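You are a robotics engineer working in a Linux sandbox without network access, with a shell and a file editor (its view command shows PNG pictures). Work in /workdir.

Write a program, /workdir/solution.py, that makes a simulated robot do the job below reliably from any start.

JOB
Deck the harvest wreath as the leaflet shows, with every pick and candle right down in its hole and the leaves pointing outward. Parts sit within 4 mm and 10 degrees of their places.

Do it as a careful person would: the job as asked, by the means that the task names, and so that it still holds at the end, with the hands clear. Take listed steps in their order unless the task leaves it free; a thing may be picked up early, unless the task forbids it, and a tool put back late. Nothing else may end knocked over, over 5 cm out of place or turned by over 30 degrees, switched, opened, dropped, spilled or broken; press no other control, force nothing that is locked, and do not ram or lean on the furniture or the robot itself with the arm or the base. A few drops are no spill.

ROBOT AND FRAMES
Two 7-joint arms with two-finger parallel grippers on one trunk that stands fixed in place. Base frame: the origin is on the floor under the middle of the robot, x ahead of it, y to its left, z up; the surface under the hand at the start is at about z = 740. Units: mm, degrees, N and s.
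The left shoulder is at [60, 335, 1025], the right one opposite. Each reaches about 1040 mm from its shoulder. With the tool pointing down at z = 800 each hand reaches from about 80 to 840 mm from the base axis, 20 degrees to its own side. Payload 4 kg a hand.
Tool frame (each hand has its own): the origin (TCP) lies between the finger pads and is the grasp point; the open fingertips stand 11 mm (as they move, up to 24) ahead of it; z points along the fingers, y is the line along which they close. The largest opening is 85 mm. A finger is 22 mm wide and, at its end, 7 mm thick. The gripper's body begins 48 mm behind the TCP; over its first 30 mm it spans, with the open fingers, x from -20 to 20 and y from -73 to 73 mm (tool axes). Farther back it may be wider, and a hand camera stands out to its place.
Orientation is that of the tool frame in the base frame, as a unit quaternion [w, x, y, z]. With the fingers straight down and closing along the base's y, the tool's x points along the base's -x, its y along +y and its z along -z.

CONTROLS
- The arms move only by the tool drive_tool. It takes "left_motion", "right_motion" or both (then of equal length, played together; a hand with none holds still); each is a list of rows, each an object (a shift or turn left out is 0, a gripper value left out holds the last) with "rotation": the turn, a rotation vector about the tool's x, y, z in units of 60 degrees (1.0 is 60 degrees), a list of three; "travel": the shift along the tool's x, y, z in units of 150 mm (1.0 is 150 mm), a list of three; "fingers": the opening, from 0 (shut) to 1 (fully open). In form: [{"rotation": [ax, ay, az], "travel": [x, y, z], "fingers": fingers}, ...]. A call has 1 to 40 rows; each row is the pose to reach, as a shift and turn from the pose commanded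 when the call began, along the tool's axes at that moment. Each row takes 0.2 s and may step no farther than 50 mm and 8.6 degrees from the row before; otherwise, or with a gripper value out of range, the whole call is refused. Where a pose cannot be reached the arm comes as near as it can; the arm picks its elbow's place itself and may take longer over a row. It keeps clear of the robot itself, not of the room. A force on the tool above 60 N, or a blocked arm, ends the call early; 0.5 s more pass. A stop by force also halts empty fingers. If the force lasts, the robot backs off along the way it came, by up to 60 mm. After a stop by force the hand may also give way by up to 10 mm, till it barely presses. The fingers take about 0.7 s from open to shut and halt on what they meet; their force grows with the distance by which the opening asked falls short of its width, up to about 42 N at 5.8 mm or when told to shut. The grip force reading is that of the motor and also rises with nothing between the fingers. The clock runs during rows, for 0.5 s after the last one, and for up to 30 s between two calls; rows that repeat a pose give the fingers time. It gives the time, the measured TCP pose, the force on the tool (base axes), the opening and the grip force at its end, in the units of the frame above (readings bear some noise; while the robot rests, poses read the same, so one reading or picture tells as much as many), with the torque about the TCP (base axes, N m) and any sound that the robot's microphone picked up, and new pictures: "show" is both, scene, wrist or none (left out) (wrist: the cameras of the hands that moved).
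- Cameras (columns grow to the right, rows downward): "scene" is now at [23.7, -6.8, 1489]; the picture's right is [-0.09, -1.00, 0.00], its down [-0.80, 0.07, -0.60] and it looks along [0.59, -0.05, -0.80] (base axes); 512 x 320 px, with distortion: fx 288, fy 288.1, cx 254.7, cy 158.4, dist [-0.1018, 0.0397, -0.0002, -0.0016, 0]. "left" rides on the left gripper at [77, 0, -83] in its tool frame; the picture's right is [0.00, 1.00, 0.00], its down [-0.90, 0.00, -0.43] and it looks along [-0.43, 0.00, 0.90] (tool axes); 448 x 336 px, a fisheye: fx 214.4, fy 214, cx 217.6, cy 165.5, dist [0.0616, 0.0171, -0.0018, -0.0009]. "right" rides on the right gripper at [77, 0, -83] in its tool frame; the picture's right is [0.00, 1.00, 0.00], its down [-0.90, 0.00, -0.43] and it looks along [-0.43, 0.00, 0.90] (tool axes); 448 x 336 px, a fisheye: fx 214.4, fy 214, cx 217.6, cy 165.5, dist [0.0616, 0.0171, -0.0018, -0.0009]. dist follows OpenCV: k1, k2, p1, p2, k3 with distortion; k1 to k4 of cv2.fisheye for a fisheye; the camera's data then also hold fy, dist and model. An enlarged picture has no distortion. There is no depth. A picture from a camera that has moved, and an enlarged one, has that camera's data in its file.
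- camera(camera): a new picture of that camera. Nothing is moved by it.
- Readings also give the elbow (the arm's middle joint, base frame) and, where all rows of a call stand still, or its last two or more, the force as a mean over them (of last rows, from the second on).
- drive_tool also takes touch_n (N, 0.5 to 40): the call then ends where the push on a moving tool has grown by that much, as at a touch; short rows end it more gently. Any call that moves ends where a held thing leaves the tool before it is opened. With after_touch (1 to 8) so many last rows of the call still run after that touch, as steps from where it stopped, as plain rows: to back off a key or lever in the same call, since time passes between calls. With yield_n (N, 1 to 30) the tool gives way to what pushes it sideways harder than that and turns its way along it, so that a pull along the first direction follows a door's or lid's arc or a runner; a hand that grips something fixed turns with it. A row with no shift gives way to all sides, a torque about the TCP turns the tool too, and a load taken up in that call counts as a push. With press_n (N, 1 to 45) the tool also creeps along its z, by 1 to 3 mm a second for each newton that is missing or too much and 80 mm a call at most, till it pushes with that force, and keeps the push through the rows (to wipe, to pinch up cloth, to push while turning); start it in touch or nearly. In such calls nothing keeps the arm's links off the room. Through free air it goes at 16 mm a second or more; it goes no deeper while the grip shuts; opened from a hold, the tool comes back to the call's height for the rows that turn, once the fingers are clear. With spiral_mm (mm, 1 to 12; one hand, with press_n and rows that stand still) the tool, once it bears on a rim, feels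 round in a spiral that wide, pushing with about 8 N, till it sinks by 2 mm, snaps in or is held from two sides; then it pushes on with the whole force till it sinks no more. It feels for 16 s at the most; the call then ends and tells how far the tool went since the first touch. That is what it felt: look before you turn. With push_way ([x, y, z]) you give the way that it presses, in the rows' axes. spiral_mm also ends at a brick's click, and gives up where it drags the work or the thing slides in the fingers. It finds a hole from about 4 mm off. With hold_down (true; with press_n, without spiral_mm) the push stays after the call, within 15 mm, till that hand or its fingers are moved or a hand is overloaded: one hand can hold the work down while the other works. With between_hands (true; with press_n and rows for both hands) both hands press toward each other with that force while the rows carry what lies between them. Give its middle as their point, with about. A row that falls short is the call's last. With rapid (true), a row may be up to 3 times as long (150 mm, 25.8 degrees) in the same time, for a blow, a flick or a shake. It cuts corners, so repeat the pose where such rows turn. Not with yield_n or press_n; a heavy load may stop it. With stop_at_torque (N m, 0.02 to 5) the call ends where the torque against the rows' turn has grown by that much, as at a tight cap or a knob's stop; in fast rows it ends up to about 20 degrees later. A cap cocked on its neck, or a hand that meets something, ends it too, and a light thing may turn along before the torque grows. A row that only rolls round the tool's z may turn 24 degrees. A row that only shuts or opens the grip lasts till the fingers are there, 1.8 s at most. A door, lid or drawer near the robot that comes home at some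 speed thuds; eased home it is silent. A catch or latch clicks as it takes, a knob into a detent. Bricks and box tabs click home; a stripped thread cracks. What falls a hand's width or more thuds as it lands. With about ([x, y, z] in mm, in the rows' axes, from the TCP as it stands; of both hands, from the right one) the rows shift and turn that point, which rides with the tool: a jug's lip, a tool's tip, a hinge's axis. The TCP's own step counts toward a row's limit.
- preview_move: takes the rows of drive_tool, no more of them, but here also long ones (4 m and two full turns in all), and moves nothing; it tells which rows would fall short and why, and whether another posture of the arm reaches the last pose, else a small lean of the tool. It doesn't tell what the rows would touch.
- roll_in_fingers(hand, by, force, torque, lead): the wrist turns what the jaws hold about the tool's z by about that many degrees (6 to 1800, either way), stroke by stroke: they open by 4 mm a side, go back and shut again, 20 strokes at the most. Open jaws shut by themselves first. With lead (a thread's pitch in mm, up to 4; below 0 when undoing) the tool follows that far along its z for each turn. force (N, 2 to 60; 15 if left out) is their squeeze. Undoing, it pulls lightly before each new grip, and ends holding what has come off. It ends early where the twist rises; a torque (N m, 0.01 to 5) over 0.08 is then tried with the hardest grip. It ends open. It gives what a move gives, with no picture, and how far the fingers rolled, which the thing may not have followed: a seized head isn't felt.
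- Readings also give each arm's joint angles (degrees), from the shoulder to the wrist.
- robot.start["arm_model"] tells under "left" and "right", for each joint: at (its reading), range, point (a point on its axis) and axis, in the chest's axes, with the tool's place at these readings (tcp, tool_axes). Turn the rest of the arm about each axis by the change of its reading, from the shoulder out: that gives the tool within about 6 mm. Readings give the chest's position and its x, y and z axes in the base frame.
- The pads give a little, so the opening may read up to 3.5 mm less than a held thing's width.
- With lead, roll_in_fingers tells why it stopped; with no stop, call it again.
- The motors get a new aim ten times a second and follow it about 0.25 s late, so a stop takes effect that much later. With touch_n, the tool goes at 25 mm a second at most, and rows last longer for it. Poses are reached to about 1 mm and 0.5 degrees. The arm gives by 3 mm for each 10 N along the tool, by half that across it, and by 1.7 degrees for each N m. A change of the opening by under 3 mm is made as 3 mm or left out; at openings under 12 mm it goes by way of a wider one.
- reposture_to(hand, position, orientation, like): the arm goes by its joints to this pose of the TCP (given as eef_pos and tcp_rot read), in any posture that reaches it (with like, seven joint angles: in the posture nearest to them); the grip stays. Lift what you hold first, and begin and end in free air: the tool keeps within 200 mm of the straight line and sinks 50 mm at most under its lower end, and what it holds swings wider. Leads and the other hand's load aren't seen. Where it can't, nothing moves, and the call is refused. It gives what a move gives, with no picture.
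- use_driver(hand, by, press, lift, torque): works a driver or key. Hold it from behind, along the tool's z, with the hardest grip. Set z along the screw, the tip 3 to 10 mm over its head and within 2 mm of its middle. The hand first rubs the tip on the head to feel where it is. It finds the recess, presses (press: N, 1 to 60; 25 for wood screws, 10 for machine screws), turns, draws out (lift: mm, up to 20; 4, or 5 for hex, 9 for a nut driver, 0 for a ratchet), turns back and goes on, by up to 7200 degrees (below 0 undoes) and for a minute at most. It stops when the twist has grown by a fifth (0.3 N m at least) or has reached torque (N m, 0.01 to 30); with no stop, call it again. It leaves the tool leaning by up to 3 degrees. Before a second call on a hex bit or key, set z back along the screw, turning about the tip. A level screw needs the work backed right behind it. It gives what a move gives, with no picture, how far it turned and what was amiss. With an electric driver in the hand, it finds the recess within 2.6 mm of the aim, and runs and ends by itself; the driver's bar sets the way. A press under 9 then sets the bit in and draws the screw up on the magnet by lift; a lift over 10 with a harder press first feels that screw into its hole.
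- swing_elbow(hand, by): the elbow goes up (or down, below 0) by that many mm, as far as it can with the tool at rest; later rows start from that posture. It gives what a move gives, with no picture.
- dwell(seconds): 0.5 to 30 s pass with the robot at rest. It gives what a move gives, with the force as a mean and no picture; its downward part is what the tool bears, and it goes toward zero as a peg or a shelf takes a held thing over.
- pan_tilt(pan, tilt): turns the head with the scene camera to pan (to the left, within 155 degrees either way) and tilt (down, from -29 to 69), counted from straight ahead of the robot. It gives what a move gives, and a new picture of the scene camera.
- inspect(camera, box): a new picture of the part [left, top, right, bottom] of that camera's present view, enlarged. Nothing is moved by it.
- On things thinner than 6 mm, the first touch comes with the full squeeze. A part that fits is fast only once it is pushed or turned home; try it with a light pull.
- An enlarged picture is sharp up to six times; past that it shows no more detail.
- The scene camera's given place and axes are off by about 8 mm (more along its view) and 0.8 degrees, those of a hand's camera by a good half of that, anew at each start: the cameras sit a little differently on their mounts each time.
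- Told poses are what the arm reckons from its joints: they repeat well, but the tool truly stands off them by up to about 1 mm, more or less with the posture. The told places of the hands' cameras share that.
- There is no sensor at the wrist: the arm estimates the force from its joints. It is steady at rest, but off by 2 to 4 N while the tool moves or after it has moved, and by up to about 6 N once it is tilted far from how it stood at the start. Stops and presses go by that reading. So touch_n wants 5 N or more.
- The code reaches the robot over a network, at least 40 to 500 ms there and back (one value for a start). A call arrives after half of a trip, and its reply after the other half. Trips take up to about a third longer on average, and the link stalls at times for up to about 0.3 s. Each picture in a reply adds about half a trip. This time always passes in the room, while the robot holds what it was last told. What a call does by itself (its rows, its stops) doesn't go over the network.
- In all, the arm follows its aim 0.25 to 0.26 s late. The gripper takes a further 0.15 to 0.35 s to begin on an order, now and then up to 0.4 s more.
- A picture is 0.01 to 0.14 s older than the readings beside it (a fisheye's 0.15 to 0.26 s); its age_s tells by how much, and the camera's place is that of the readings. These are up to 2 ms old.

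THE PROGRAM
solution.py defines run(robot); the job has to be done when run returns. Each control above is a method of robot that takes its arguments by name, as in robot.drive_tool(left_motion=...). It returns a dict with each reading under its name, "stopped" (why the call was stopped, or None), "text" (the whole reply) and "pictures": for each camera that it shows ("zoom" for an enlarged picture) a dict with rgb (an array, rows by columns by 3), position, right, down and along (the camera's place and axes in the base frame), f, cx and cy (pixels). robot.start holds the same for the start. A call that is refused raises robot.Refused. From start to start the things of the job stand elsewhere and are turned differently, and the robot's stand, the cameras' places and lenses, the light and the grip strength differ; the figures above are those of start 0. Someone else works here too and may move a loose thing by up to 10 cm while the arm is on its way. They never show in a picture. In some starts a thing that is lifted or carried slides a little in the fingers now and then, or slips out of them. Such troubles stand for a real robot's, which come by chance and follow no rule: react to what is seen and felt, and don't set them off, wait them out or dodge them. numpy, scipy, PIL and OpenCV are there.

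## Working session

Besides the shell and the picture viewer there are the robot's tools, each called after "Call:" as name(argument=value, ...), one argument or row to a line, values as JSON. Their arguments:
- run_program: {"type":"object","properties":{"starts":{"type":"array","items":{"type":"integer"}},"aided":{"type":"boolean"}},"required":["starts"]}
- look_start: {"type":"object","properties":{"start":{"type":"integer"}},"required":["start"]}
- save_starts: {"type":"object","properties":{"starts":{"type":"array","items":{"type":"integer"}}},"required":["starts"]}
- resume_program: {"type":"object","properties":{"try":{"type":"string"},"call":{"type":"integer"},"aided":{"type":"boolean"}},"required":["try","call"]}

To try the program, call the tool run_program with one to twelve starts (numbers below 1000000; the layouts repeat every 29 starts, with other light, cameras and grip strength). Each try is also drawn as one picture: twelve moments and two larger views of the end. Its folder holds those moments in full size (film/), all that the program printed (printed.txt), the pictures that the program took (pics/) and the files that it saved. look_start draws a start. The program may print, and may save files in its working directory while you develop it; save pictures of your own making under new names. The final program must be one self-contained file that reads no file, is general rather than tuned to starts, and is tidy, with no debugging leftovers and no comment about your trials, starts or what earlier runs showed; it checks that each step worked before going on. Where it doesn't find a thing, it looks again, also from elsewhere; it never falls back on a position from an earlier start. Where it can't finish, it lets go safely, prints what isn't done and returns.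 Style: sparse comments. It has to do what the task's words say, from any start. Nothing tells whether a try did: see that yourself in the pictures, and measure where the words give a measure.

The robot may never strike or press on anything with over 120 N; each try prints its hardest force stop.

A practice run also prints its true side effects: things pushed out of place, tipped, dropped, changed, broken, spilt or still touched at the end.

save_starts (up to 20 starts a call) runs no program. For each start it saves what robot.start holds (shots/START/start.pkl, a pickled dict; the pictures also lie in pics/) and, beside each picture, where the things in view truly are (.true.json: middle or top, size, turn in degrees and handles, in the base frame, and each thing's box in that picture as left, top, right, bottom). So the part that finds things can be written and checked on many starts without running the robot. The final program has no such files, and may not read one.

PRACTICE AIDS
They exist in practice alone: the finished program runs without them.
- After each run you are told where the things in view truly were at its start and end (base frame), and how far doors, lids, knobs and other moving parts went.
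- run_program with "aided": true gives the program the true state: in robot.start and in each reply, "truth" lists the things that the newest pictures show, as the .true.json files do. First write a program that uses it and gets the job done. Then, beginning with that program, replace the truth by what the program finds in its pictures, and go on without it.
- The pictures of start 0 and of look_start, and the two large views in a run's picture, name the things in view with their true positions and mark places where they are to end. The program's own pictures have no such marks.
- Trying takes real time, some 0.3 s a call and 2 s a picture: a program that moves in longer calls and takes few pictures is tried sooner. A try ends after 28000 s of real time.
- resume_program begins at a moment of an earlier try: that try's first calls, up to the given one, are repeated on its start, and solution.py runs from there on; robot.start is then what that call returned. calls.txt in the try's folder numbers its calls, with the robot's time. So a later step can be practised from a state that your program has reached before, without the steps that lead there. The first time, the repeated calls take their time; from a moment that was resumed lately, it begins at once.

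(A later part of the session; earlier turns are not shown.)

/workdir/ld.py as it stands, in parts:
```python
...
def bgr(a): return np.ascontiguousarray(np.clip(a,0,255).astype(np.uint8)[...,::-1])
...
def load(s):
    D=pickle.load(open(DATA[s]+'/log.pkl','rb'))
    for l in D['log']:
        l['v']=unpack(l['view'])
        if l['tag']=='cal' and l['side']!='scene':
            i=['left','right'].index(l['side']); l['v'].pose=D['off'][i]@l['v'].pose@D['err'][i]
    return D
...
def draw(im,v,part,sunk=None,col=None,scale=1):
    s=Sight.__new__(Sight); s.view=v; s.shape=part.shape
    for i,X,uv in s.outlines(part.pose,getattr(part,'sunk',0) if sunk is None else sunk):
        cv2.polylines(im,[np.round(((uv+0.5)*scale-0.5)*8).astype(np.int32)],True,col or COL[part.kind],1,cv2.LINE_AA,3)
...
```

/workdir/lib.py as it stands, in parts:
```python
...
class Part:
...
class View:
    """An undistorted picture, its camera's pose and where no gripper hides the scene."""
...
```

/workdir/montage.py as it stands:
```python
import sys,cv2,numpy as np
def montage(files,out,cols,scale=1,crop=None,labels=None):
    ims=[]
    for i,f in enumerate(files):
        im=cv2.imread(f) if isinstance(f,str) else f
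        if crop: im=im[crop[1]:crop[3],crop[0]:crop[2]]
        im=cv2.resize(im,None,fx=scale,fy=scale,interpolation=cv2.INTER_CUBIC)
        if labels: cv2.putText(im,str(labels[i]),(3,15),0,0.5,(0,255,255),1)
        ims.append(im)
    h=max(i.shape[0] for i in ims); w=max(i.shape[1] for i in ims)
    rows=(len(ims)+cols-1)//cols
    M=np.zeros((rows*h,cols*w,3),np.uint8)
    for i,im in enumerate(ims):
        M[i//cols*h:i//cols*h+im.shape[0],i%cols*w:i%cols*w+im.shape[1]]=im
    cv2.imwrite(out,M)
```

Call:
run_program(
  starts=[29,38],
)

```text
start 29: the program ran to its end; ended at 4093 s after 1521 calls; force stops 0; side effects: wreath candle is still touched; picture: runs/011_start29/film.png
truly, at the start (base frame, mm): vine wreath ring middle [607.0, -6.0, 762.0], turned -90.0 degrees; beeswax candle middle [646.0, 269.0, 792.0], turned -90.0 degrees; red leaf pick middle [486.0, 261.0, 763.0], turned -33.0 degrees; orange pumpkin pick middle [410.0, 132.0, 766.0], turned -136.0 degrees; pine cone pick middle [641.0, 184.0, 783.0], turned -90.0 degrees; beeswax candle middle [711.0, 270.0, 792.0], turned -90.0 degrees; yellow leaf pick middle [571.0, 287.0, 779.0], turned 0.0 degrees; white pumpkin pick middle [571.0, 184.0, 777.0], turned -90.0 degrees; pine cone pick middle [711.0, 185.0, 783.0], turned -90.0 degrees; beeswax candle middle [647.0, -281.0, 792.0], turned -90.0 degrees; red leaf pick middle [422.0, -371.0, 745.0], turned 179.0 degrees; orange pumpkin pick middle [444.0, -218.0, 766.0], turned -117.0 degrees; pine cone pick middle [642.0, -196.0, 783.0], turned -90.0 degrees; beeswax candle middle [712.0, -280.0, 792.0], turned -90.0 degrees; yellow leaf pick middle [501.0, -357.0, 745.0], turned 98.0 degrees; white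 pumpkin pick middle [553.0, -151.0, 764.0], turned -178.0 degrees
truly, at the end (base frame, mm): vine wreath ring middle [607.0, -6.0, 762.0], turned -90.0 degrees; beeswax candle middle [535.0, 67.0, 797.0], turned -139.0 degrees; red leaf pick middle [495.0, 41.0, 785.0], turned 68.0 degrees; orange pumpkin pick middle [504.0, -6.0, 783.0], turned 116.0 degrees; pine cone pick middle [701.0, 33.0, 789.0], turned -37.0 degrees; beeswax candle middle [679.0, -77.0, 797.0], turned 40.0 degrees; yellow leaf pick middle [652.0, 105.0, 785.0], turned -22.0 degrees; white pumpkin pick middle [606.0, 97.0, 783.0], turned 81.0 degrees; pine cone pick middle [567.0, 88.0, 789.0], turned 147.0 degrees; beeswax candle middle [675.0, 40.0, 886.0], turned 128.0 degrees; red leaf pick middle [718.0, -51.0, 785.0], turned -112.0 degrees; orange pumpkin pick middle [709.0, -5.0, 783.0], turned 12.0 degrees; pine cone pick middle [512.0, -44.0, 789.0], turned -168.0 degrees; beeswax candle middle [535.0, -78.0, 797.0], turned -40.0 degrees; yellow leaf pick middle [275.0, 37.0, 755.0], turned 101.0 degrees; white pumpkin pick middle [607.0, -108.0, 783.0], turned -103.0 degrees
Looking again: the pine cone slipped out
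Looking again: the pine cone slipped out
Looking again: the pine cone slipped out
Looking again: left arm refused: it found no way there; nothing moved
Looking again: the yellow leaf slipped out
Looking again: left arm refused: it found no way there; nothing moved
Looking again: left arm refused: it found no way there; nothing moved
Looking again: left arm refused: it found no way there; nothing moved
Looking again: left arm refused: it found no way there; nothing moved
Looking again: left arm refused: it found no way there; nothing moved
Looking again: left arm refused: it found no way there; nothing moved
Looking again: left arm refused: it found no way there; nothing moved
Looking again: left arm refused: it found no way there; nothing moved
Looking again: left arm refused: it found no way there; nothing moved
Looking again: left arm refused: it found no way there; nothing moved
Looking again: right arm refused: it found no way there; nothing moved
Looking again: right arm refused: it found no way there; nothing moved
Looking again: right arm refused: it found no way there; nothing moved
Looking again: right arm refused: it found no way there; nothing moved
Looking again: right arm refused: it found no way there; nothing moved
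Looking again: right arm refused: it found no way there; nothing moved
Looking again: right arm refused: it found no way there; nothing moved
Looking again: right arm refused: it found no way there; nothing moved
Looking again: right arm refused: it found no way there; nothing moved
Looking again: right arm refused: it found no way there; nothing moved
Looking again: right arm refused: it found no way there; nothing moved
Looking again: right arm refused: it found no way there; nothing moved
Looking again: right arm refused: it found no way there; nothing moved
Looking again: right arm refused: it found no way there; nothing moved
Looking again: right arm refused: it found no way there; nothing moved
Stopped: right arm refused: it found no way there; nothing moved
Not in place: yellow leaf, candle

start 38: the program ran to its end; ended at 1540 s after 752 calls; force stops 0; side effects: wreath cone is still touched; picture: runs/011_start38/film.png
truly, at the start (base frame, mm): vine wreath ring middle [705.0, -72.0, 762.0], turned -90.0 degrees; beeswax candle middle [746.0, 203.0, 792.0], turned -90.0 degrees; red leaf pick middle [489.0, 205.0, 745.0], turned 101.0 degrees; orange pumpkin pick middle [511.0, 102.0, 766.0], turned 47.0 degrees; pine cone pick middle [741.0, 118.0, 783.0], turned -90.0 degrees; beeswax candle middle [811.0, 203.0, 792.0], turned -90.0 degrees; yellow leaf pick middle [686.0, 171.0, 754.0], turned -104.0 degrees; white pumpkin pick middle [671.0, 118.0, 777.0], turned -90.0 degrees; pine cone pick middle [858.0, 126.0, 761.0], turned 99.0 degrees; beeswax candle middle [744.0, -347.0, 792.0], turned -90.0 degrees; red leaf pick middle [558.0, -393.0, 750.0], turned 55.0 degrees; orange pumpkin pick middle [595.0, -301.0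, 764.0], turned -125.0 degrees; pine cone pick middle [739.0, -262.0, 783.0], turned -90.0 degrees; beeswax candle middle [809.0, -347.0, 792.0], turned -90.0 degrees; yellow leaf pick middle [669.0, -364.0, 779.0], turned 180.0 degrees; white pumpkin pick middle [669.0, -262.0, 777.0], turned -90.0 degrees
truly, at the end (base frame, mm): vine wreath ring middle [705.0, -72.0, 762.0], turned -90.0 degrees; beeswax candle middle [746.0, 203.0, 792.0], turned -90.0 degrees; red leaf pick middle [489.0, 205.0, 745.0], turned 101.0 degrees; orange pumpkin pick middle [603.0, -71.0, 783.0], turned -179.0 degrees; pine cone pick middle [516.0, 6.0, 756.0], turned -102.0 degrees; beeswax candle middle [811.0, 203.0, 792.0], turned -90.0 degrees; yellow leaf pick middle [686.0, 171.0, 754.0], turned -104.0 degrees; white pumpkin pick middle [705.0, 30.0, 783.0], turned 20.0 degrees; beeswax candle middle [744.0, -347.0, 792.0], turned -90.0 degrees; red leaf pick middle [558.0, -393.0, 750.0], turned 55.0 degrees; orange pumpkin pick middle [807.0, -72.0, 783.0], turned 33.0 degrees; pine cone pick middle [451.0, 18.0, 758.0], turned 131.0 degrees; beeswax candle middle [809.0, -347.0, 792.0], turned -90.0 degrees; yellow leaf pick middle [669.0, -365.0, 779.0], turned 180.0 degrees; white pumpkin pick middle [705.0, -174.0, 783.0], turned -142.0 degrees; pine cone pick middle [487.0, -101.0, 756.0], turned 2.0 degrees
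gain: left arm refused: it found no way there; nothing moved
Looking again: left arm refused: it found no way there; nothing moved
Looking again: left arm refused: it found no way there; nothing moved
Looking again: left arm refused: it found no way there; nothing moved
Looking again: left arm refused: it found no way there; nothing moved
Looking again: left arm refused: it found no way there; nothing moved
Looking again: left arm refused: it found no way there; nothing moved
Looking again: left arm refused: it found no way there; nothing moved
Looking again: left arm refused: it found no way there; nothing moved
Looking again: left arm refused: it found no way there; nothing moved
Looking again: left arm refused: it found no way there; nothing moved
Looking again: left arm refused: it found no way there; nothing moved
Looking again: left arm refused: it found no way there; nothing moved
Looking again: left arm refused: it found no way there; nothing moved
Looking again: left arm refused: it found no way there; nothing moved
Looking again: left arm refused: it found no way there; nothing moved
Looking again: left arm refused: it found no way there; nothing moved
Looking again: left arm refused: it found no way there; nothing moved
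Looking again: left arm refused: it found no way there; nothing moved
Looking again: left arm refused: it found no way there; nothing moved
Looking again: left arm refused: it found no way there; nothing moved
Looking again: left arm refused: it found no way there; nothing moved
Looking again: left arm refused: it found no way there; nothing moved
Looking again: left arm refused: it found no way there; nothing moved
Looking again: left arm refused: it found no way there; nothing moved
Looking again: left arm refused: it found no way there; nothing moved
Looking again: left arm refused: it found no way there; nothing moved
Looking again: left arm refused: it found no way there; nothing moved
Looking again: left arm refused: it found no way there; nothing moved
Looking again: left arm refused: it found no way there; nothing moved
Looking again: left arm refused: it found no way there; nothing moved
Looking again: left arm refused: it found no way there; nothing moved
Looking again: left arm refused: it found no way there; nothing moved
Stopped: left arm refused: it found no way there; nothing moved
Not in place: red leaf, candle, pine cone, yellow leaf, candle, pine cone, red leaf, candle, pine cone, yellow leaf, candle, pine cone
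```

```bash
cd /workdir; head -120 runs/011_start29/dbg.txt | cut -c1-190
```

```text
  124 c 10 v20 f0 set up [606.85  -5.41 775.48] 0.15 16 [0.38 0.18 0.34] [-0.21 -0.74  0.1 ] [-0.09 -0.47 -0.17] [0.09 0.47 0.17]
  124 c 11 v20 f0 PICK orange [409.92 132.14 772.24] 0.52 left 0.52 [39.]
  138 c 11 v21 f1 pregrasp orange [0.93 0.84 0.99 1.  ] [ 0.49  0.2  -0.07] 1.93
  145 c 11 v21 f1 grip 36.70 [0.5 1.7 0.7] [-0.09 -0.32 -0.48]
  167 c 11 v24 f1 measure 0 [1.   1.   0.94] [-0.92  0.1  -0.26] 1.80
  173 c 11 v25 f4 ring [-0.2 -0.2  0. ]
  173 c 11 v26 f5 slid 0.47
  178 c 11 v26 f5 insert 8 True [ 0.26 -0.49  0.27] [1.2 2.5 1.1]
  180 c 11 v26 f5 released 51.30 [-0.1  2.6  1.9]
  184 c 11 v27 f6 placed [1.] 0.50
  184 c 12 v27 f6 PICK white [571.4  184.82 783.23] 2.05 left 2.05 [8.88]
  195 c 12 v28 f7 pregrasp white [0.85 0.95 1.   0.98 0.99] [-0.25 -0.01 -0.12] 0.21
  201 c 12 v28 f7 grip 37.10 [-0.2  2.9  4.2] [-0.35 -0.14 -0.16]
  224 c 12 v31 f7 measure 0 [0.96 1.   0.9 ] [-0.19 -1.36 -0.56] 2.64
  228 c 13 v32 f10 ring [-0.08  0.15  0.  ]
  228 c 13 v33 f11 slid 0.90
  234 c 13 v33 f11 insert 12 True [-0.02 -0.09  0.47] [1.9 0.5 1.2]
  236 c 13 v33 f11 released 50.30 [0.9 1.6 1.3]
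  240 c 13 v34 f12 placed [0.98] 0.23
  240 c 13 v34 f12 PICK orange [ 444.3  -217.52  771.92] 3.30 right 6.71 [28.31]
  252 c 13 v35 f13 pregrasp orange [0.99 0.89 0.94 0.99] [ 0.28 -0.18 -0.  ] 0.95
  259 c 13 v35 f13 grip 36.40 [-0.1  0.8  0.7] [-0.    0.76 -0.14]
  281 c 14 v38 f13 measure 0 [1.   1.   0.97] [-2.21  0.2   0.  ] 2.52
  297 c 14 v39 f16 ring [-0.4   0.25  0.  ]
  297 c 14 v40 f17 slid 0.72
  302 c 14 v40 f17 insert 0 True [ 0.05 -0.41 -0.07] [ 0.8 -0.1  1.5]
  305 c 14 v40 f17 released 50.70 [0.6 0.3 1.4]
  308 c 14 v41 f18 placed [0.99] 0.95
  308 c 16 v41 f18 PICK white [ 552.82 -145.1   767.69] 60.77 right 41.66 [4.34]
  321 c 16 v42 f19 pregrasp white [0.84 0.91 0.84 0.81 0.64] [0.19 0.   0.05] 0.60
  328 c 16 v42 f19 grip 36.00 [ 1.7 -0.3  1.1] [ 0.59  0.71 -1.02]
  342 c 16 v45 f19 measure 0 [1. 1. 1.] [0.22 0.15 0.15] 2.18
  356 c 16 v46 f22 ring [ 0.52 -0.06  0.  ]
  356 c 17 v47 f23 slid 0.68
  362 c 17 v47 f23 insert 4 True [-0.15 -0.56  0.41] [-0.3  2.2  1.1]
  364 c 17 v47 f23 released 51.30 [-0.8  2.2  1.6]
  368 c 17 v48 f24 placed [0.98] 0.54
  384 c 17 v51 f24 seat orange 8 [ 0.16  0.09 -0.16] 0.63 0.97
  384 c 17 v51 f24 seat white 12 [ 0.6   0.23 -0.43] 1.18 0.95
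  384 c 17 v51 f24 seat orange 0 [ 0.67 -0.22 -0.4 ] 3.59 0.90
  384 c 17 v51 f24 seat white 4 [-0.17  0.18  0.3 ] 1.29 0.96
  384 c 17 v51 f24 PICK cone [ 642.14 -196.07  790.08] 3.48 right 3.48 [14.2]
  396 c 17 v52 f25 pregrasp cone [0.8  0.78 0.94 0.64 0.91] [-0.33  0.26 -0.29] 3.95
  402 c 17 v52 f25 grip 34.00 [1.  0.5 1. ] [ 0.44  0.48 -0.4 ]
  417 c 18 v53 f25   stop right stopped (right hand): the held thing left the tool; the commanded pose is now the measured one  [391.58   0.13 879.47]
  420 c 18 v53 f25 TROUBLE the pine cone slipped out
  446 c 18 v56 f25 add False cone [389.61  -1.46 743.53] 3.61 0.00 -1653.25
  459 c 19 v59 f25 add True cone [314.61 -15.58 755.82] 109.72 0.81 1167.85
  459 c 19 v59 f25 PICK cone [ 711.94 -195.52  791.45] 3.85 right 3.85 [14.9]
  471 c 19 v60 f26 pregrasp cone [0.83 0.76 0.86 0.85] [-0.54 -0.53 -0.87] 8.81
  478 c 19 v60 f26 grip 33.30 [0.8 0.2 1. ] [-0.62  0.29 -0.86]
  506 c 19 v63 f26 measure 0 [0.91 0.72 0.83] [-4.94 -1.14 -1.28] 7.09
  522 c 20 v64 f29 ring [ 0.04 -0.6   0.  ]
  522 c 20 v65 f30 slid 0.99
  527 c 20 v65 f30 insert 3 True [ 0.29 -0.06  0.36] [-0.5  0.   3.1]
  529 c 20 v65 f30 released 47.60 [1.2 0.8 1.6]
  532 c 20 v66 f31 placed [0.96] 0.74
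  532 c 23 v66 f31 PICK cone [314.61 -15.58 755.82] 109.72 right 10.21 [4.41]
  547 c 23 v67 f32 pregrasp cone [0.72 0.93 0.83 0.89] [ 0.04 -0.13 -0.02] 0.10
  553 c 23 v67 f32 grip 33.30 [0.3 0.8 0.8] [-0.03 -0.02  0.06]
  566 c 23 v70 f32 measure 0 [0.86 0.78 0.91] [-0.19 -0.32 -0.62] 0.53
  566 c 23 v70 f35 lay down
  586 c 23 v70 f35 released 47.60 [-0.6  0.8 -0.5]
  617 c 24 v73 f35 add True cone [391.6   -2.59 755.72] 90.98 0.76 1037.02
  617 c 26 v73 f35 PICK cone [391.6   -2.59 755.72] 90.98 right 41.28 [5.96]
  641 c 26 v74 f36 pregrasp cone [0.83 0.72 0.68 0.96] [0.06 0.29 0.68] 1.28
  647 c 26 v74 f36 grip 33.30 [ 1.6 -2.7  0.4] [-0.65 -0.05 -0.75]
  673 c 26 v77 f36 measure 0 [0.76 0.94 0.86] [ 0.95  0.83 -0.51] 1.89
  688 c 26 v78 f39 ring [0.02 0.43 0.  ]
  688 c 26 v79 f40 slid 0.76
  694 c 26 v79 f40 insert 7 True [-0.36 -0.02  0.91] [-3.   0.4  4.1]
  696 c 26 v79 f40 released 47.60 [-1.8  1.1  1. ]
  700 c 26 v80 f41 placed [0.94] 0.84
  700 c 27 v80 f41 PICK cone [640.7  185.12 789.93] 2.90 left 2.90 [13.21]
  719 c 27 v81 f42 pregrasp cone [0.86 0.84 0.87 0.91] [0.38 0.   0.53] 0.98
  726 c 27 v81 f42 grip 33.30 [-0.1  1.7  0.9] [-0.2   0.04  0.2 ]
  754 c 27 v84 f42 measure 0 [0.73 0.67 0.86] [-2.5   0.94 -4.94] 8.73
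  756 c 27 v84 f45   stop left stopped (left hand): the held thing left the tool; the commanded pose is now the measured one  [391.79   0.02 924.38]
  758 c 27 v84 f45 TROUBLE the pine cone slipped out
  774 c 28 v87 f45 add False cone [402.91  -2.04 741.73] 8.25 0.00 -1636.64
  821 c 29 v96 f45 add True cone [235.15  97.73 756.89] 89.66 0.75 1023.98
  821 c 29 v96 f45 PICK cone [711.57 184.13 787.01] 6.53 left 5.23 [6.71]
  830 c 29 v97 f46 pregrasp cone [0.71 0.88 0.84 0.81] [-0.55  0.78  1.98] 3.08
  837 c 29 v97 f46 grip 33.70 [-1.1  3.1 -1.3] [ 0.51 -0.14 -0.63]
  872 c 30 v100 f46 measure 0 [0.86 0.84 0.74] [-3.35 -0.36 -3.09] 5.36
  878 c 30 v101 f49 ring [ 0.   -0.92  0.  ]
  878 c 30 v102 f50 slid 2.33
  912 c 30 v103 f50   stop left stopped (left hand): the held thing left the tool; the commanded pose is now the measured one  [391.29   0.02 880.08]
  916 c 30 v103 f50 TROUBLE the pine cone slipped out
  938 c 31 v106 f50 add False cone [392.3    3.61 741.56] 8.59 0.00 -1639.44
  955 c 31 v109 f50 add True cone [438.97  54.15 756.69] 90.47 0.67 678.85
  955 c 32 v109 f50 PICK cone [235.15  97.73 756.89] 89.66 left 39.75 [5.44]
  972 c 32 v110 f51 pregrasp cone [0.83 0.62 0.81 0.93] [-0.04  0.07 -0.45] 0.06
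  979 c 32 v110 f51 grip 33.70 [1.4 3.9 1.8] [-0.55 -0.6  -0.48]
 1007 c 32 v113 f51 measure 0 [0.65 0.5  0.89] [ 3.81 -5.14 -0.2 ] 7.67
 1007 c 32 v113 f51 measure 20 [0.63 0.63 1.  ] [ 10.48 -10.28  -0.97] 17.46
 1007 c 33 v113 f54 lay down
 1033 c 33 v113 f54 released 42.20 [-1.6  1.3 -0.6]
 1058 c 33 v116 f54 add True cone [394.21 -62.15 755.77] 90.76 0.76 1020.17
 1058 c 35 v116 f54 PICK cone [438.97  54.15 756.69] 90.47 left 40.80 [2.57]
 1072 c 35 v117 f55 pregrasp cone [0.58 0.63 0.74 0.88] [0.19 0.06 0.36] 0.93
 1078 c 35 v117 f55 grip 33.30 [0.4 4.5 1.8] [-0.17 -0.13  0.31]
 1110 c 35 v120 f55 measure 0 [0.84 0.69 0.95] [ 0.42  0.13 -1.4 ] 0.99
 1118 c 35 v121 f58 ring [0.28 0.15 0.  ]
 1118 c 35 v122 f59 slid 0.72
 1124 c 35 v122 f59 insert 11 True [ 0.11 -0.13  0.57] [-1.7  2.5  2.9]
 1126 c 35 v122 f59 released 47.90 [-2.2  2.   2.8]
 1130 c 36 v123 f60 placed [0.96] 0.45
 1130 c 37 v123 f60 PICK cone [394.21 -62.15 755.77] 90.76 right 40.82 [3.55]
 1162 c 37 v124 f61 pregrasp cone [0.7  0.75 0.74 0.93] [ 0.02 -0.02  0.96] 1.33
 1168 c 37 v124 f61 grip 33.30 [ 2.9 -1.1  0. ] [ 0.17  0.22 -0.51]
 1194 c 38 v127 f61 measure 0 [0.74 0.86 0.89] [ 0.43  0.13 -1.  ] 0.89
 1209 c 38 v128 f64 ring [0.12 0.5  0.  ]
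 1209 c 38 v129 f65 slid 1.15
 1215 c 38 v129 f65 insert 15 True [-0.13  0.05  0.69] [-3.   0.2  1. ]
 1218 c 38 v129 f65 released 48.30 [-2.8  0.2  0.4]
 1221 c 38 v130 f66 placed [0.91] 0.99
 1235 c 38 v133 f66 seat orange 8 [-0.1  -0.45 -0.36] 3.27 0.92
 1235 c 38 v133 f66 seat white 12 [ 0.31 -0.35 -0.22] 2.67 0.91
 1235 c 38 v133 f66 seat orange 0 [ 0.71 -0.3  -0.63] 6.95 0.88
```

View /workdir/runs/011_start29/film.png

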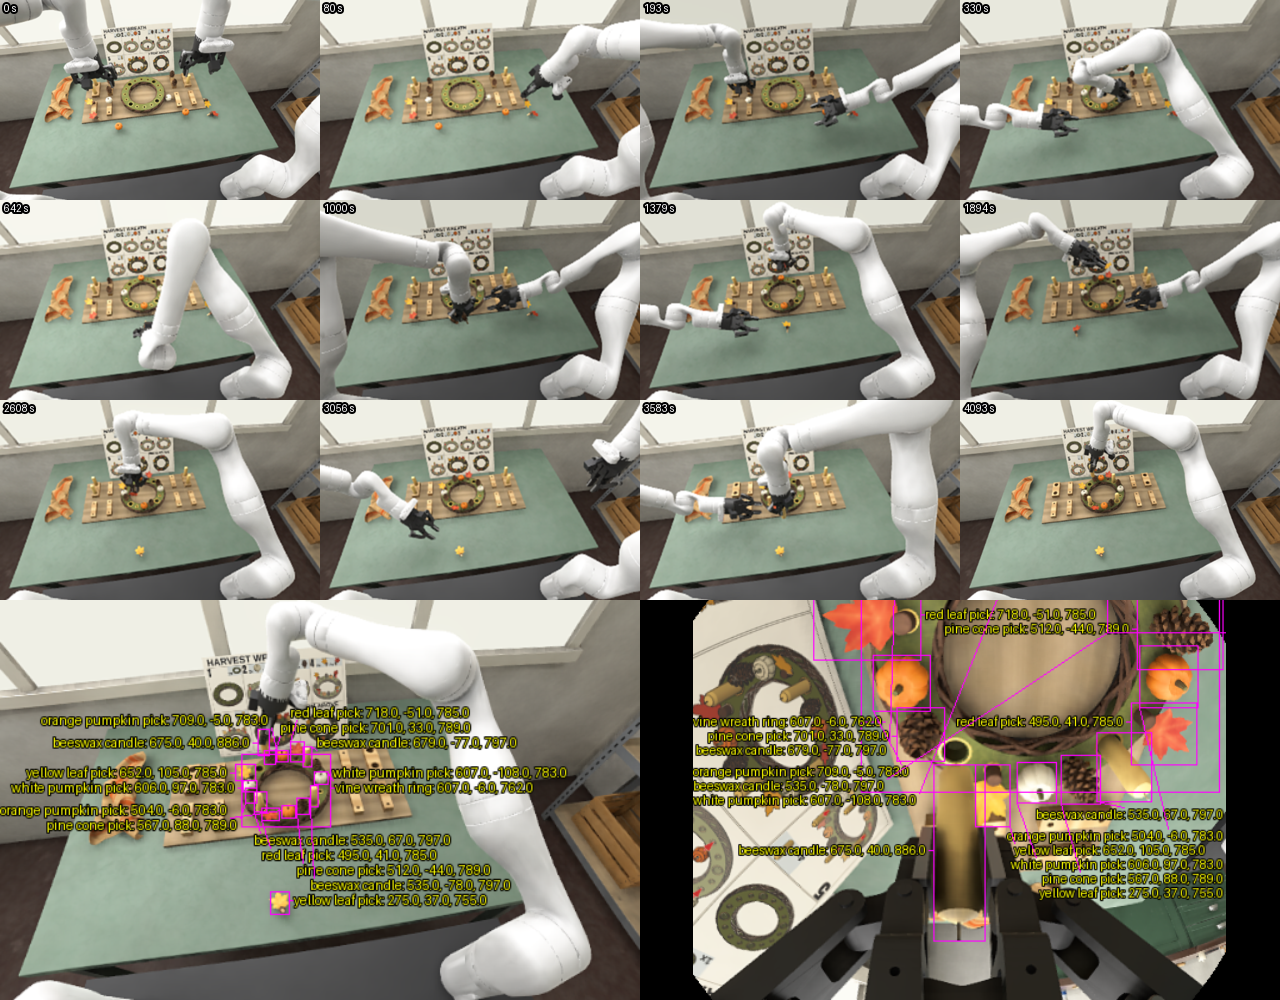

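```bash
cd /workdir && tail -n +121 runs/011_start29/dbg.txt | grep -v " seat " | cut -c1-150 | awk '{k=$5$6$7$8; if(k!=p)print; p=k}' | head -150
```

```text
 1235 c 41 v133 f66 PICK yellow [ 490.31 -359.06  749.23] 55.21 right 15.80 [5.9]
 1249 c 41 v134 f67 pregrasp yellow [0.93 0.67 0.86 0.95] [-0.59 -0.31 -0.44] 1.22
 1256 c 41 v134 f67 grip 15.00 [-0.2  0.2  0.6] [-0.4  -0.6  -1.24]
 1270 c 41 v137 f67 measure 0 [0.98 0.96 0.92] [-1.63 -0.68 -0.75] 2.17
 1270 c 41 v137 f70 lay down
 1298 c 42 v137 f70 released 29.60 [1.  2.7 0.9]
 1319 c 42 v140 f70 add True yellow [414.46  -7.46 748.66] 56.92 0.94 1411.46
 1319 c 45 v140 f70 PICK red [ 422.29 -381.67  748.02] 57.36 right 47.39 [21.01]
 1329 c 45 v141 f71 pregrasp red [0.82 0.94 0.97] [ 0.27  0.36 -0.11] 0.56
 1336 c 45 v141 f71 grip 14.30 [-1.2 -0.1  1.4] [-0.56  0.24 -0.49]
 1366 c 45 v144 f71 measure 0 [0.92 1.   0.77] [-0.53  0.25 -1.28] 5.65
 1380 c 45 v145 f74 ring [-0.19 -0.2   0.  ]
 1380 c 45 v146 f75 slid 1.09
 1386 c 45 v146 f75 insert 1 True [-0.22 -0.61  0.39] [ 2.  -0.8  1.7]
 1388 c 45 v146 f75 released 19.00 [ 1.  -0.4  0.6]
 1391 c 45 v147 f76 placed [1.] 3.91
 1391 c 47 v147 f76 PICK red [491.32 268.49 770.4 ] 35.88 left 26.43 [12.88]
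 1401 c 47 v148 f77 pregrasp red [0.91 0.9  0.84 0.99] [-0.14 -0.12 -0.04] 0.55
 1408 c 47 v148 f77 grip 14.30 [-0.8  3.5 -0.9] [-0.08  0.23 -0.28]
 1449 c 47 v151 f77 measure 0 [0.99 1.   0.76] [ 0.73  0.51 -2.76] 2.18
 1455 c 47 v152 f80 ring [ 0.15 -0.57  0.  ]
 1455 c 47 v153 f81 slid 2.12
 1496 c 48 v156 f81 measure 0 [1.   1.   0.77] [ 0.2  -0.24  0.34] 0.24
 1502 c 48 v157 f84 ring [ 0.37 -0.07  0.  ]
 1502 c 48 v158 f85 slid 2.69
 1543 c 49 v161 f85 measure 0 [0.99 0.98 0.75] [-0.04  0.05 -0.09] 0.20
 1549 c 49 v162 f88 ring [-0.31 -0.17  0.  ]
 1549 c 49 v163 f89 slid 2.61
 1590 c 49 v166 f89 measure 0 [1.   1.   0.77] [ 0.07 -0.09 -0.07] 0.67
 1596 c 49 v167 f92 ring [0.21 0.08 0.  ]
 1596 c 49 v168 f93 slid 2.64
 1596 c 49 v168 f93 lay down
 1610 c 50 v168 f93 released 29.20 [0.6 2.  1.1]
 1628 c 50 v171 f93 add True red [411.54 147.   749.22] 55.90 0.96 1507.29
 1628 c 53 v171 f93 PICK yellow [571.43 290.65 790.09] 1.77 left 11.74 [10.92]
 1639 c 53 v172 f94 pregrasp yellow [0.94 0.9  0.81 0.99] [-0.15  0.09 -0.22] 0.21
 1645 c 53 v172 f94 grip 14.30 [0.  0.6 1.2] [ 0.48  0.16 -0.1 ]
 1694 c 53 v175 f94 measure 0 [0.81 0.78 0.72] [ 3.29  0.11 -1.05] 9.64
 1702 c 53 v176 f97 ring [-0.12  0.02  0.  ]
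 1702 c 53 v177 f98 slid 3.79
 1748 c 54 v180 f98 measure 0 [0.84 0.83 0.7 ] [ 0.31  0.03 -0.29] 1.77
 1758 c 54 v181 f101 ring [-0.08 -0.03  0.  ]
 1758 c 54 v182 f102 slid 1.96
 1804 c 55 v185 f102 measure 0 [0.74 0.82 0.73] [-0.02  0.06  0.24] 1.13
 1812 c 55 v186 f105 ring [-0.06  0.    0.  ]
 1812 c 55 v187 f106 slid 1.16
 1818 c 55 v187 f106 insert 13 True [ 0.41 -0.29  0.92] [-0.3  1.9  3.4]
 1820 c 55 v187 f106 released 19.00 [1.  1.7 0.7]
 1823 c 55 v188 f107 placed [1.] 3.40
 1823 c 58 v188 f107 PICK yellow [414.46  -7.46 748.66] 56.92 left 14.30 [22.53]
 1847 c 58 v189 f108 pregrasp yellow [0.9  0.87 0.77 1.  ] [ 0.53 -0.24 -0.85] 0.12
 1854 c 58 v189 f108 grip 14.30 [1.  1.6 2.3] [-0.34 -0.06 -0.86]
 1888 c 59 v192 f108 measure 0 [0.95 0.98 0.87] [ 0.12 -0.06 -1.76] 0.64
 1897 c 59 v193 f111 ring lost
 1943 c 60 v197 f111 measure 0 [0.98 0.94 0.89] [0.2  0.09 0.27] 0.25
 1952 c 60 v198 f114 ring lost
 1999 c 61 v202 f114 measure 0 [0.94 0.9  0.93] [-0.38 -0.29  0.19] 0.53
 2007 c 61 v203 f117 ring lost
 2053 c 61 v207 f117 measure 0 [0.94 0.94 0.87] [ 0.35  0.14 -0.04] 0.39
 2062 c 62 v208 f120 ring lost
 2067 c 62 v209 f120 lay down
 2089 c 62 v209 f120 released 28.90 [ 0.2  2.7 -0.8]
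 2107 c 63 v212 f120 add True yellow [390.35  16.38 748.73] 56.52 0.92 1403.33
 2107 c 65 v212 f120 PICK red [411.54 147.   749.22] 55.90 left 45.93 [22.48]
 2118 c 65 v213 f121 pregrasp red [0.87 0.89 0.88 1.  ] [-0.1   0.04 -1.27] 0.32
 2124 c 65 v213 f121 grip 14.30 [0.9 2.8 1.3] [0.31 0.09 0.17]
 2161 c 65 v216 f121 measure 0 [0.95 1.   0.79] [ 0.91 -0.36 -2.88] 1.56
 2161 c 65 v216 f124 lay down
 2188 c 65 v216 f124 released 29.20 [-0.1  0.7  0.2]
 2214 c 66 v219 f124 add True red [ 399.55 -105.67  748.73] 56.52 0.94 1403.44
 2214 c 70 v219 f124 PICK yellow [390.35  16.38 748.73] 56.52 left 56.52 [12.77]
 2238 c 70 v220 f125 pregrasp yellow [0.94 0.82 0.88 0.93] [-0.04 -0.61 -0.44] 0.70
 2245 c 70 v220 f125 grip 15.00 [-1.5  0.4  1. ] [ 0.53  0.23 -0.46]
 2252 c 70 v220 f125 TROUBLE left arm refused: it found no way there; nothing moved
 2264 c 70 v220 f125 released 29.20 [-1.9  2.  -1.1]
 2279 c 71 v223 f125 add True yellow [401.91  73.93 749.34] 56.72 0.94 1331.11
 2279 c 73 v223 f125 PICK yellow [401.91  73.93 749.34] 56.72 left 46.75 [23.37]
 2290 c 74 v224 f126 pregrasp yellow [0.88 0.93 0.72 0.96] [-0.48 -0.17 -0.91] 0.91
 2297 c 74 v224 f126 grip 14.30 [-1.5  1.5  0.9] [-0.41 -1.08 -0.6 ]
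 2333 c 74 v227 f126 measure 0 [0.97 0.8  0.78] [-0.1   0.93 -1.95] 9.02
 2348 c 74 v227 f129   stop left stopped (left hand): the held thing left the tool; the commanded pose is now the measured one  [391.29   0.02 879.48]
 2350 c 74 v227 f129 TROUBLE the yellow leaf slipped out
 2366 c 75 v230 f129 add False yellow [376.11   7.88 750.62] 46.25 0.00 -1339.16
 2382 c 76 v233 f129 add True yellow [282.81  39.3  746.21] 153.24 0.95 1547.43
 2382 c 78 v233 f129 PICK red [ 399.55 -105.67  748.73] 56.52 right 46.54 [12.25]
 2399 c 79 v234 f130 pregrasp red [0.95 0.94 0.98 0.98] [-0.26 -0.13  0.47] 0.19
 2406 c 79 v234 f130 grip 14.30 [1.7 1.8 3.1] [ 0.29  0.81 -0.19]
 2433 c 79 v237 f130 measure 0 [0.99 0.99 0.95] [-0.49 -0.22  0.17] 1.27
 2453 c 80 v238 f133 ring [-0.68 -0.04  0.  ]
 2453 c 80 v239 f134 slid 2.20
 2486 c 80 v242 f134 measure 0 [0.97 1.   0.95] [-0.02  0.06 -0.14] 0.27
 2505 c 80 v243 f137 ring [0.03 0.08 0.  ]
 2505 c 81 v244 f138 slid 2.00
 2538 c 81 v247 f138 measure 0 [0.98 1.   0.99] [0.06 0.29 0.27] 0.10
 2557 c 81 v248 f141 ring [ 0.21 -0.06  0.  ]
 2557 c 81 v249 f142 slid 1.59
 2590 c 82 v252 f142 measure 0 [0.98 1.   0.94] [-0.22 -0.28 -0.13] 0.08
 2610 c 82 v253 f145 ring [-0.19  0.2   0.  ]
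 2610 c 82 v254 f146 slid 2.41
 2610 c 82 v254 f146 lay down
 2621 c 83 v254 f146 released 29.20 [ 2.9 -0.3  1.4]
 2638 c 83 v257 f146 add True red [378.68 -18.02 748.89] 56.30 0.95 1483.03
 2638 c 86 v257 f146 PICK red [378.68 -18.02 748.89] 56.30 right 46.33 [10.8]
 2649 c 86 v258 f147 pregrasp red [0.86 1.   0.99 0.99] [-0.12 -0.31  0.04] 0.18
 2656 c 86 v258 f147 grip 14.30 [ 2.5 -1.3  1.4] [-0.58  0.36 -0.35]
 2684 c 86 v261 f147 measure 0 [0.96 1.   0.98] [-0.19 -0.14 -0.31] 1.45
 2704 c 87 v262 f150 ring [-0.03  0.12  0.  ]
 2704 c 87 v263 f151 slid 1.39
 2737 c 87 v266 f151 measure 0 [0.96 0.97 0.96] [-0.53  0.21  0.23] 0.19
 2757 c 88 v267 f154 ring [ 0.04 -0.49  0.  ]
 2757 c 88 v268 f155 slid 2.79
 2789 c 88 v271 f155 measure 0 [0.95 1.   0.97] [0.37 0.09 1.05] 1.12
 2809 c 89 v272 f158 ring [0.1  0.28 0.  ]
 2809 c 89 v273 f159 slid 2.02
 2841 c 89 v276 f159 measure 0 [0.98 1.   0.95] [ 0.22 -0.17 -0.24] 0.12
 2861 c 90 v277 f162 ring [-0.25  0.07  0.  ]
 2861 c 90 v278 f163 slid 1.10
 2866 c 90 v278 f163 insert 9 True [-0.32 -0.29  0.23] [-0.3  1.3  2.1]
 2869 c 90 v278 f163 released 19.00 [-0.3  1.8  1.5]
 2872 c 90 v279 f164 placed [1.] 2.97
 2872 c 92 v279 f164 PICK yellow [282.81  39.3  746.21] 153.24 left 46.62 [5.18]
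 2877 c 92 v279 f164 TROUBLE left arm refused: it found no way there; nothing moved
 2892 c 93 v282 f164 add True yellow [282.86  39.07 746.19] 153.17 0.96 1494.99
 2892 c 96 v282 f164 PICK yellow [282.86  39.07 746.19] 153.17 left 46.69 [5.]
 2897 c 96 v282 f164 TROUBLE left arm refused: it found no way there; nothing moved
 2912 c 97 v285 f164 add True yellow [282.72  38.91 746.44] 153.02 0.97 1514.87
 2912 c 99 v285 f164 PICK yellow [282.72  38.91 746.44] 153.02 left 46.83 [5.28]
 2917 c 99 v285 f164 TROUBLE left arm refused: it found no way there; nothing moved
 2930 c100 v288 f164 add True yellow [282.79  39.03 746.38] 153.73 0.96 1540.67
 2930 c102 v288 f164 PICK yellow [282.79  39.03 746.38] 153.73 left 46.15 [4.59]
 2934 c102 v288 f164 TROUBLE left arm refused: it found no way there; nothing moved
 2946 c102 v291 f164 add True yellow [282.82  38.99 746.21] 153.53 0.97 1521.90
 2946 c105 v291 f164 PICK yellow [282.82  38.99 746.21] 153.53 left 46.34 [5.48]
 2952 c105 v291 f164 TROUBLE left arm refused: it found no way there; nothing moved
 2964 c106 v294 f164 add True yellow [282.67  38.9  746.42] 152.88 0.97 1509.52
 2964 c108 v294 f164 PICK yellow [282.67  38.9  746.42] 152.88 left 46.98 [4.49]
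 2970 c109 v294 f164 TROUBLE left arm refused: it found no way there; nothing moved
 2981 c109 v297 f164 add True yellow [282.82  38.93 746.21] 153.55 0.96 1528.51
 2981 c112 v297 f164 PICK yellow [282.82  38.93 746.21] 153.55 left 46.33 [4.15]
 2986 c112 v297 f164 TROUBLE left arm refused: it found no way there; nothing moved
 2999 c112 v300 f164 add True yellow [282.84  39.   746.41] 153.31 0.96 1505.51
 2999 c115 v300 f164 PICK yellow [282.84  39.   746.41] 153.31 left 46.55 [4.19]
 3004 c115 v300 f164 TROUBLE left arm refused: it found no way there; nothing moved
 3017 c115 v303 f164 add True yellow [282.76  38.77 746.12] 153.60 0.97 1564.77
 3017 c118 v303 f164 PICK yellow [282.76  38.77 746.12] 153.60 left 46.28 [5.4]
 3022 c118 v303 f164 TROUBLE left arm refused: it found no way there; nothing moved
 3034 c118 v306 f164 add True yellow [282.93  38.97 745.91] 153.39 0.98 1522.98
 3034 c121 v306 f164 PICK yellow [282.93  38.97 745.91] 153.39 left 46.47 [4.72]
 3039 c121 v306 f164 TROUBLE left arm refused: it found no way there; nothing moved
 3052 c122 v309 f164 add True yellow [282.85  38.99 746.35] 152.97 0.97 1525.44
```

```bash
cd /workdir && cat runs/011_start38/dbg.txt | grep -v " seat " | cut -c1-150 | awk '{k=$5$6$7$8; if(k!=p)print; p=k}' | grep -v "released\|placed\| ring \|pregrasp" | head -70; ls runs/011_start38 runs/011_start38/pics | head -30; grep -n "" runs/011_start38/calls.txt | sed -n '200,215p' | cut -c1-250
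```

```text
  117 c  5 v20 f0 add False white [ 878.88 -234.67  813.21] 104.03 0.25 -207.55
  117 c 11 v20 f0 set up [704.69 -71.71 775.35] -0.19 16 [ 0.38 -0.09  0.1 ] [-0.58  0.01  0.12] [-0.42  0.12  0.01] [ 0.42 -0.12 -0.01]
  117 c 11 v20 f0 PICK white [670.78 118.16 783.64] 0.52 left 9.48 [10.84]
  139 c 11 v21 f1 grip 35.50 [-0.6 -1.2  1.4] [-0.25 -0.62  0.55]
  170 c 12 v24 f1 measure 0 [0.9  0.89 0.95] [0.06 0.14 0.22] 0.10
  174 c 12 v26 f5 slid 0.70
  179 c 12 v26 f5 insert 12 True [0.35 0.27 0.43] [-0.7  0.1  3.6]
  184 c 12 v27 f6 PICK orange [510.56 102.15 772.04] 2.34 left 2.34 [27.33]
  205 c 13 v28 f7 grip 36.70 [ 0.  -0.6  2. ] [ 0.2   0.22 -0.55]
  226 c 13 v31 f7 measure 0 [1.   1.   0.99] [-1.31  0.6  -0.04] 1.80
  230 c 13 v33 f11 slid 0.56
  234 c 13 v33 f11 insert 8 True [0.07 0.31 0.01] [ 0.6 -0.7  1.1]
  240 c 14 v34 f12 PICK white [ 669.05 -261.    783.57] 4.57 right 4.57 [6.62]
  262 c 14 v35 f13 grip 36.70 [-0.2 -0.9  2.3] [-0.22  0.11 -0.64]
  288 c 14 v38 f13 measure 0 [1.   1.   0.96] [-0.83  1.95 -0.31] 4.31
  295 c 15 v40 f17 slid 1.98
  305 c 15 v43 f17 measure 0 [1.  1.  0.8] [-0.01 -0.21  0.12] 0.56
  312 c 15 v45 f21 slid 1.83
  321 c 15 v48 f21 measure 0 [1.  1.  0.8] [-0.03  0.01  0.16] 0.25
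  329 c 16 v50 f25 slid 1.76
  338 c 16 v53 f25 measure 0 [1.   1.   0.88] [-0.32  0.02 -0.11] 0.32
  346 c 16 v55 f29 slid 2.22
  346 c 16 v55 f29 lay down
  396 c 18 v58 f29 add True white [487.49  -0.6  771.68] 2.07 1.00 1364.68
  396 c 19 v58 f29 PICK orange [ 595.2  -306.01  767.4 ] 62.18 right 22.86 [5.91]
  410 c 19 v59 f30 grip 36.70 [1.2 0.5 4.1] [-0.14  1.   -1.08]
  447 c 19 v62 f30 measure 0 [1.   1.   0.99] [-0.23  0.04 -0.36] 0.21
  447 c 19 v62 f33 TROUBLE right arm refused: it found no way there; nothing moved
  479 c 20 v65 f33 add True orange [ 489.24 -131.44  758.17] 61.82 0.99 1320.16
  479 c 20 v65 f33 PICK white [487.49  -0.6  771.68] 2.07 right 2.07 [38.31]
  492 c 20 v66 f34 grip 35.90 [ 0.2  0.2 -0.2] [-0.49  0.36 -0.78]
  509 c 21 v69 f34 measure 0 [0.62 0.75 0.83] [ 1.33 -3.02 -0.76] 6.64
  515 c 21 v71 f38 slid 2.39
  526 c 21 v74 f38 measure 0 [0.56 0.59 0.82] [-0.45 -0.19  0.28] 1.02
  526 c 21 v74 f38 measure 20 [0.55 0.61 0.85] [-0.15  0.02  0.31] 0.61
  526 c 21 v74 f38 measure -20 [0.24 0.53 0.83] [-11.13  -0.    -0.34] 19.84
  526 c 21 v74 f38 measure 45 [0.4  0.5  0.49] [12.51 -1.05 -2.62] 21.23
  526 c 21 v74 f38 measure -45 [0.57 0.12 0.71] [-23.98   2.14  -8.43] 47.23
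  526 c 21 v74 f38 measure 75 [0.27 0.83 0.57] [ 31.76   2.24 -29.16] 82.66
  526 c 21 v74 f38 measure -75 [0.43 0.45 0.65] [-30.97  -0.51 -29.04] 85.37
  541 c 22 v76 f42 slid 2.38
  558 c 22 v79 f42 measure 0 [0.77 0.79 0.95] [ 0.78  3.11 -0.43] 6.17
  572 c 22 v81 f46 slid 0.20
  576 c 22 v81 f46 insert 4 True [-0.45  0.61  0.45] [-0.9 -0.2  0.4]
  582 c 23 v82 f47 PICK orange [ 489.24 -131.44  758.17] 61.82 right 22.20 [7.11]
  603 c 23 v83 f48 grip 36.70 [ 2.1 -0.5  0. ] [ 0.27  0.19 -0.47]
  615 c 23 v86 f48 measure 0 [1.   0.96 0.97] [ 0.95  0.26 -0.46] 0.16
  625 c 24 v88 f52 slid 1.01
  630 c 24 v88 f52 insert 0 True [0.1  0.03 0.78] [3.4 0.  3. ]
  649 c 24 v92 f53 PICK cone [ 738.11 -262.72  789.76] 2.28 right 7.72 [12.62]
  672 c 24 v93 f54 grip 33.50 [ 1.  -0.5  0.3] [0.11 0.12 0.59]
  688 c 25 v96 f54 measure 0 [0.84 0.75 0.74] [-7.5  -3.07 -1.85] 10.04
  703 c 25 v98 f58 slid 5.70
  720 c 25 v101 f58 measure 0 [0.83 0.79 0.69] [-0.01  0.17  0.33] 0.45
  736 c 25 v103 f62 slid 4.31
  753 c 25 v106 f62 measure 0 [0.84 0.79 0.71] [ 0.04 -0.11 -0.3 ] 0.19
  768 c 25 v108 f66 slid 5.07
  785 c 26 v111 f66 measure 0 [0.84 0.75 0.65] [0.11 0.63 0.28] 0.36
  800 c 26 v113 f70 slid 5.28
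  800 c 26 v113 f70 lay down
  846 c 27 v116 f70 add False cone [472.72   1.8  784.2 ] 6.99 0.07 -552.60
  858 c 27 v119 f70 add True cone [444.38  15.12 755.33] 110.67 0.73 1078.09
  858 c 27 v119 f70 PICK cone [ 808.1  -262.18  789.26] 6.91 right 13.11 [11.32]
  871 c 28 v120 f71 grip 33.50 [ 0.3  1.  -0.7] [-0.17 -0.27  0.34]
  894 c 28 v123 f71 measure 0 [0.74 0.88 0.74] [ 4.56  1.62 -1.73] 3.62
  900 c 28 v125 f75 slid 3.27
  909 c 28 v128 f75 measure 0 [0.69 0.85 0.73] [-0.19  0.4   0.12] 0.26
  914 c 28 v130 f79 slid 5.00
  925 c 29 v133 f79 measure 0 [0.69 0.76 0.73] [ 0.17 -0.43 -0.34] 0.62
  932 c 29 v135 f83 slid 3.64
runs/011_start38:
calls.txt
dbg.txt
end.jpg
film
film.png
leaflet.jpg
log.pkl
pics
printed.txt
solution.py

runs/011_start38/pics:
000_left.json
000_left.png
000_right.json
000_right.png
000_scene.json
000_scene.png
003_zoom.json
003_zoom.png
007_zoom.json
007_zoom.png
012_zoom.json
012_zoom.png
016_zoom.json
016_zoom.png
020_zoom.json
020_zoom.png
025_zoom.json
200:200 428.9 s reposture_to
201:201 439.9 s reposture_to
202:202 441.1 s dwell
203:203 441.2 s inspect
204:204 445.7 s reposture_to
205:205 446.8 s dwell
206:206 447.0 s inspect
207:207 447.2 s inspect
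208:208 458.8 s reposture_to
209:209 460.9 s drive_tool
210:210 463.1 s drive_tool
211:211 465.4 s drive_tool
212:212 467.4 s reposture_to
213:213 468.6 s dwell
214:214 468.7 s inspect
215:215 471.8 s reposture_to
```

```bash
cd /workdir && cat > sf.py <<'EOF'
# show fits / views of a run: sf.py run f:1-5,9 v:3,4 [cols] [size]
from ld import *
import sys
def unj(d):
    return View(cv2.imdecode(d['jpg'],1).astype(np.float32),d['f'],d['centre'],d['pose'],cv2.imdecode(d['open'],0))
def rng(t):
    o=[]
    for a in t.split(','):
        b=list(map(int,a.split('-'))); o+=range(b[0],b[-1]+1)
    return o
def runlog(r): return pickle.load(open(glob.glob(f'runs/{r}')[0]+'/log.pkl','rb'))
if __name__=='__main__':
    L=runlog(sys.argv[1]); ims=[];lab=[]; num=[int(a) for a in sys.argv[2:] if ':' not in a]; cols,size=(num+[6,250][len(num):])
    for a in sys.argv[2:]:
        if ':' not in a: continue
        for i in rng(a[2:]):
            e=L['fits' if a[0]=='f' else 'log'][i]; v=unj(e['view']); k=size/max(v.rgb.shape[:2])
            im=bgr(v.rgb); 
            im=cv2.resize(im,None,fx=k,fy=k,interpolation=cv2.INTER_CUBIC if k>1 else cv2.INTER_AREA)
            cs,_=cv2.findContours(cv2.resize(v.open,im.shape[1::-1],interpolation=0),cv2.RETR_LIST,cv2.CHAIN_APPROX_NONE); cv2.drawContours(im,cs,-1,(0,0,255),1)
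            if a[0]=='f': draw(im,v,Part(e['kind'],e['pose']),e['sunk'],scale=k)
            ims.append(im); lab.append(f"{a[0]}{i} {e['tag']}")
    montage(ims,'v/a.png',cols,labels=lab)
EOF
python sf.py 011_start29 f:25 v:52 f:26-30 f:42-45 f:46-50 v:102 f:51-54 7 220; grep -n "" runs/011_start29/calls.txt | awk '$2>400 && $2<422' | cut -c1-200
```

```text
187:187 400.1 s drive_tool
188:188 402.4 s drive_tool
189:189 404.7 s drive_tool
190:190 414.6 s reposture_to
191:191 415.8 s reposture_to
192:192 417.0 s dwell
193:193 417.2 s inspect
194:194 420.4 s reposture_to
```

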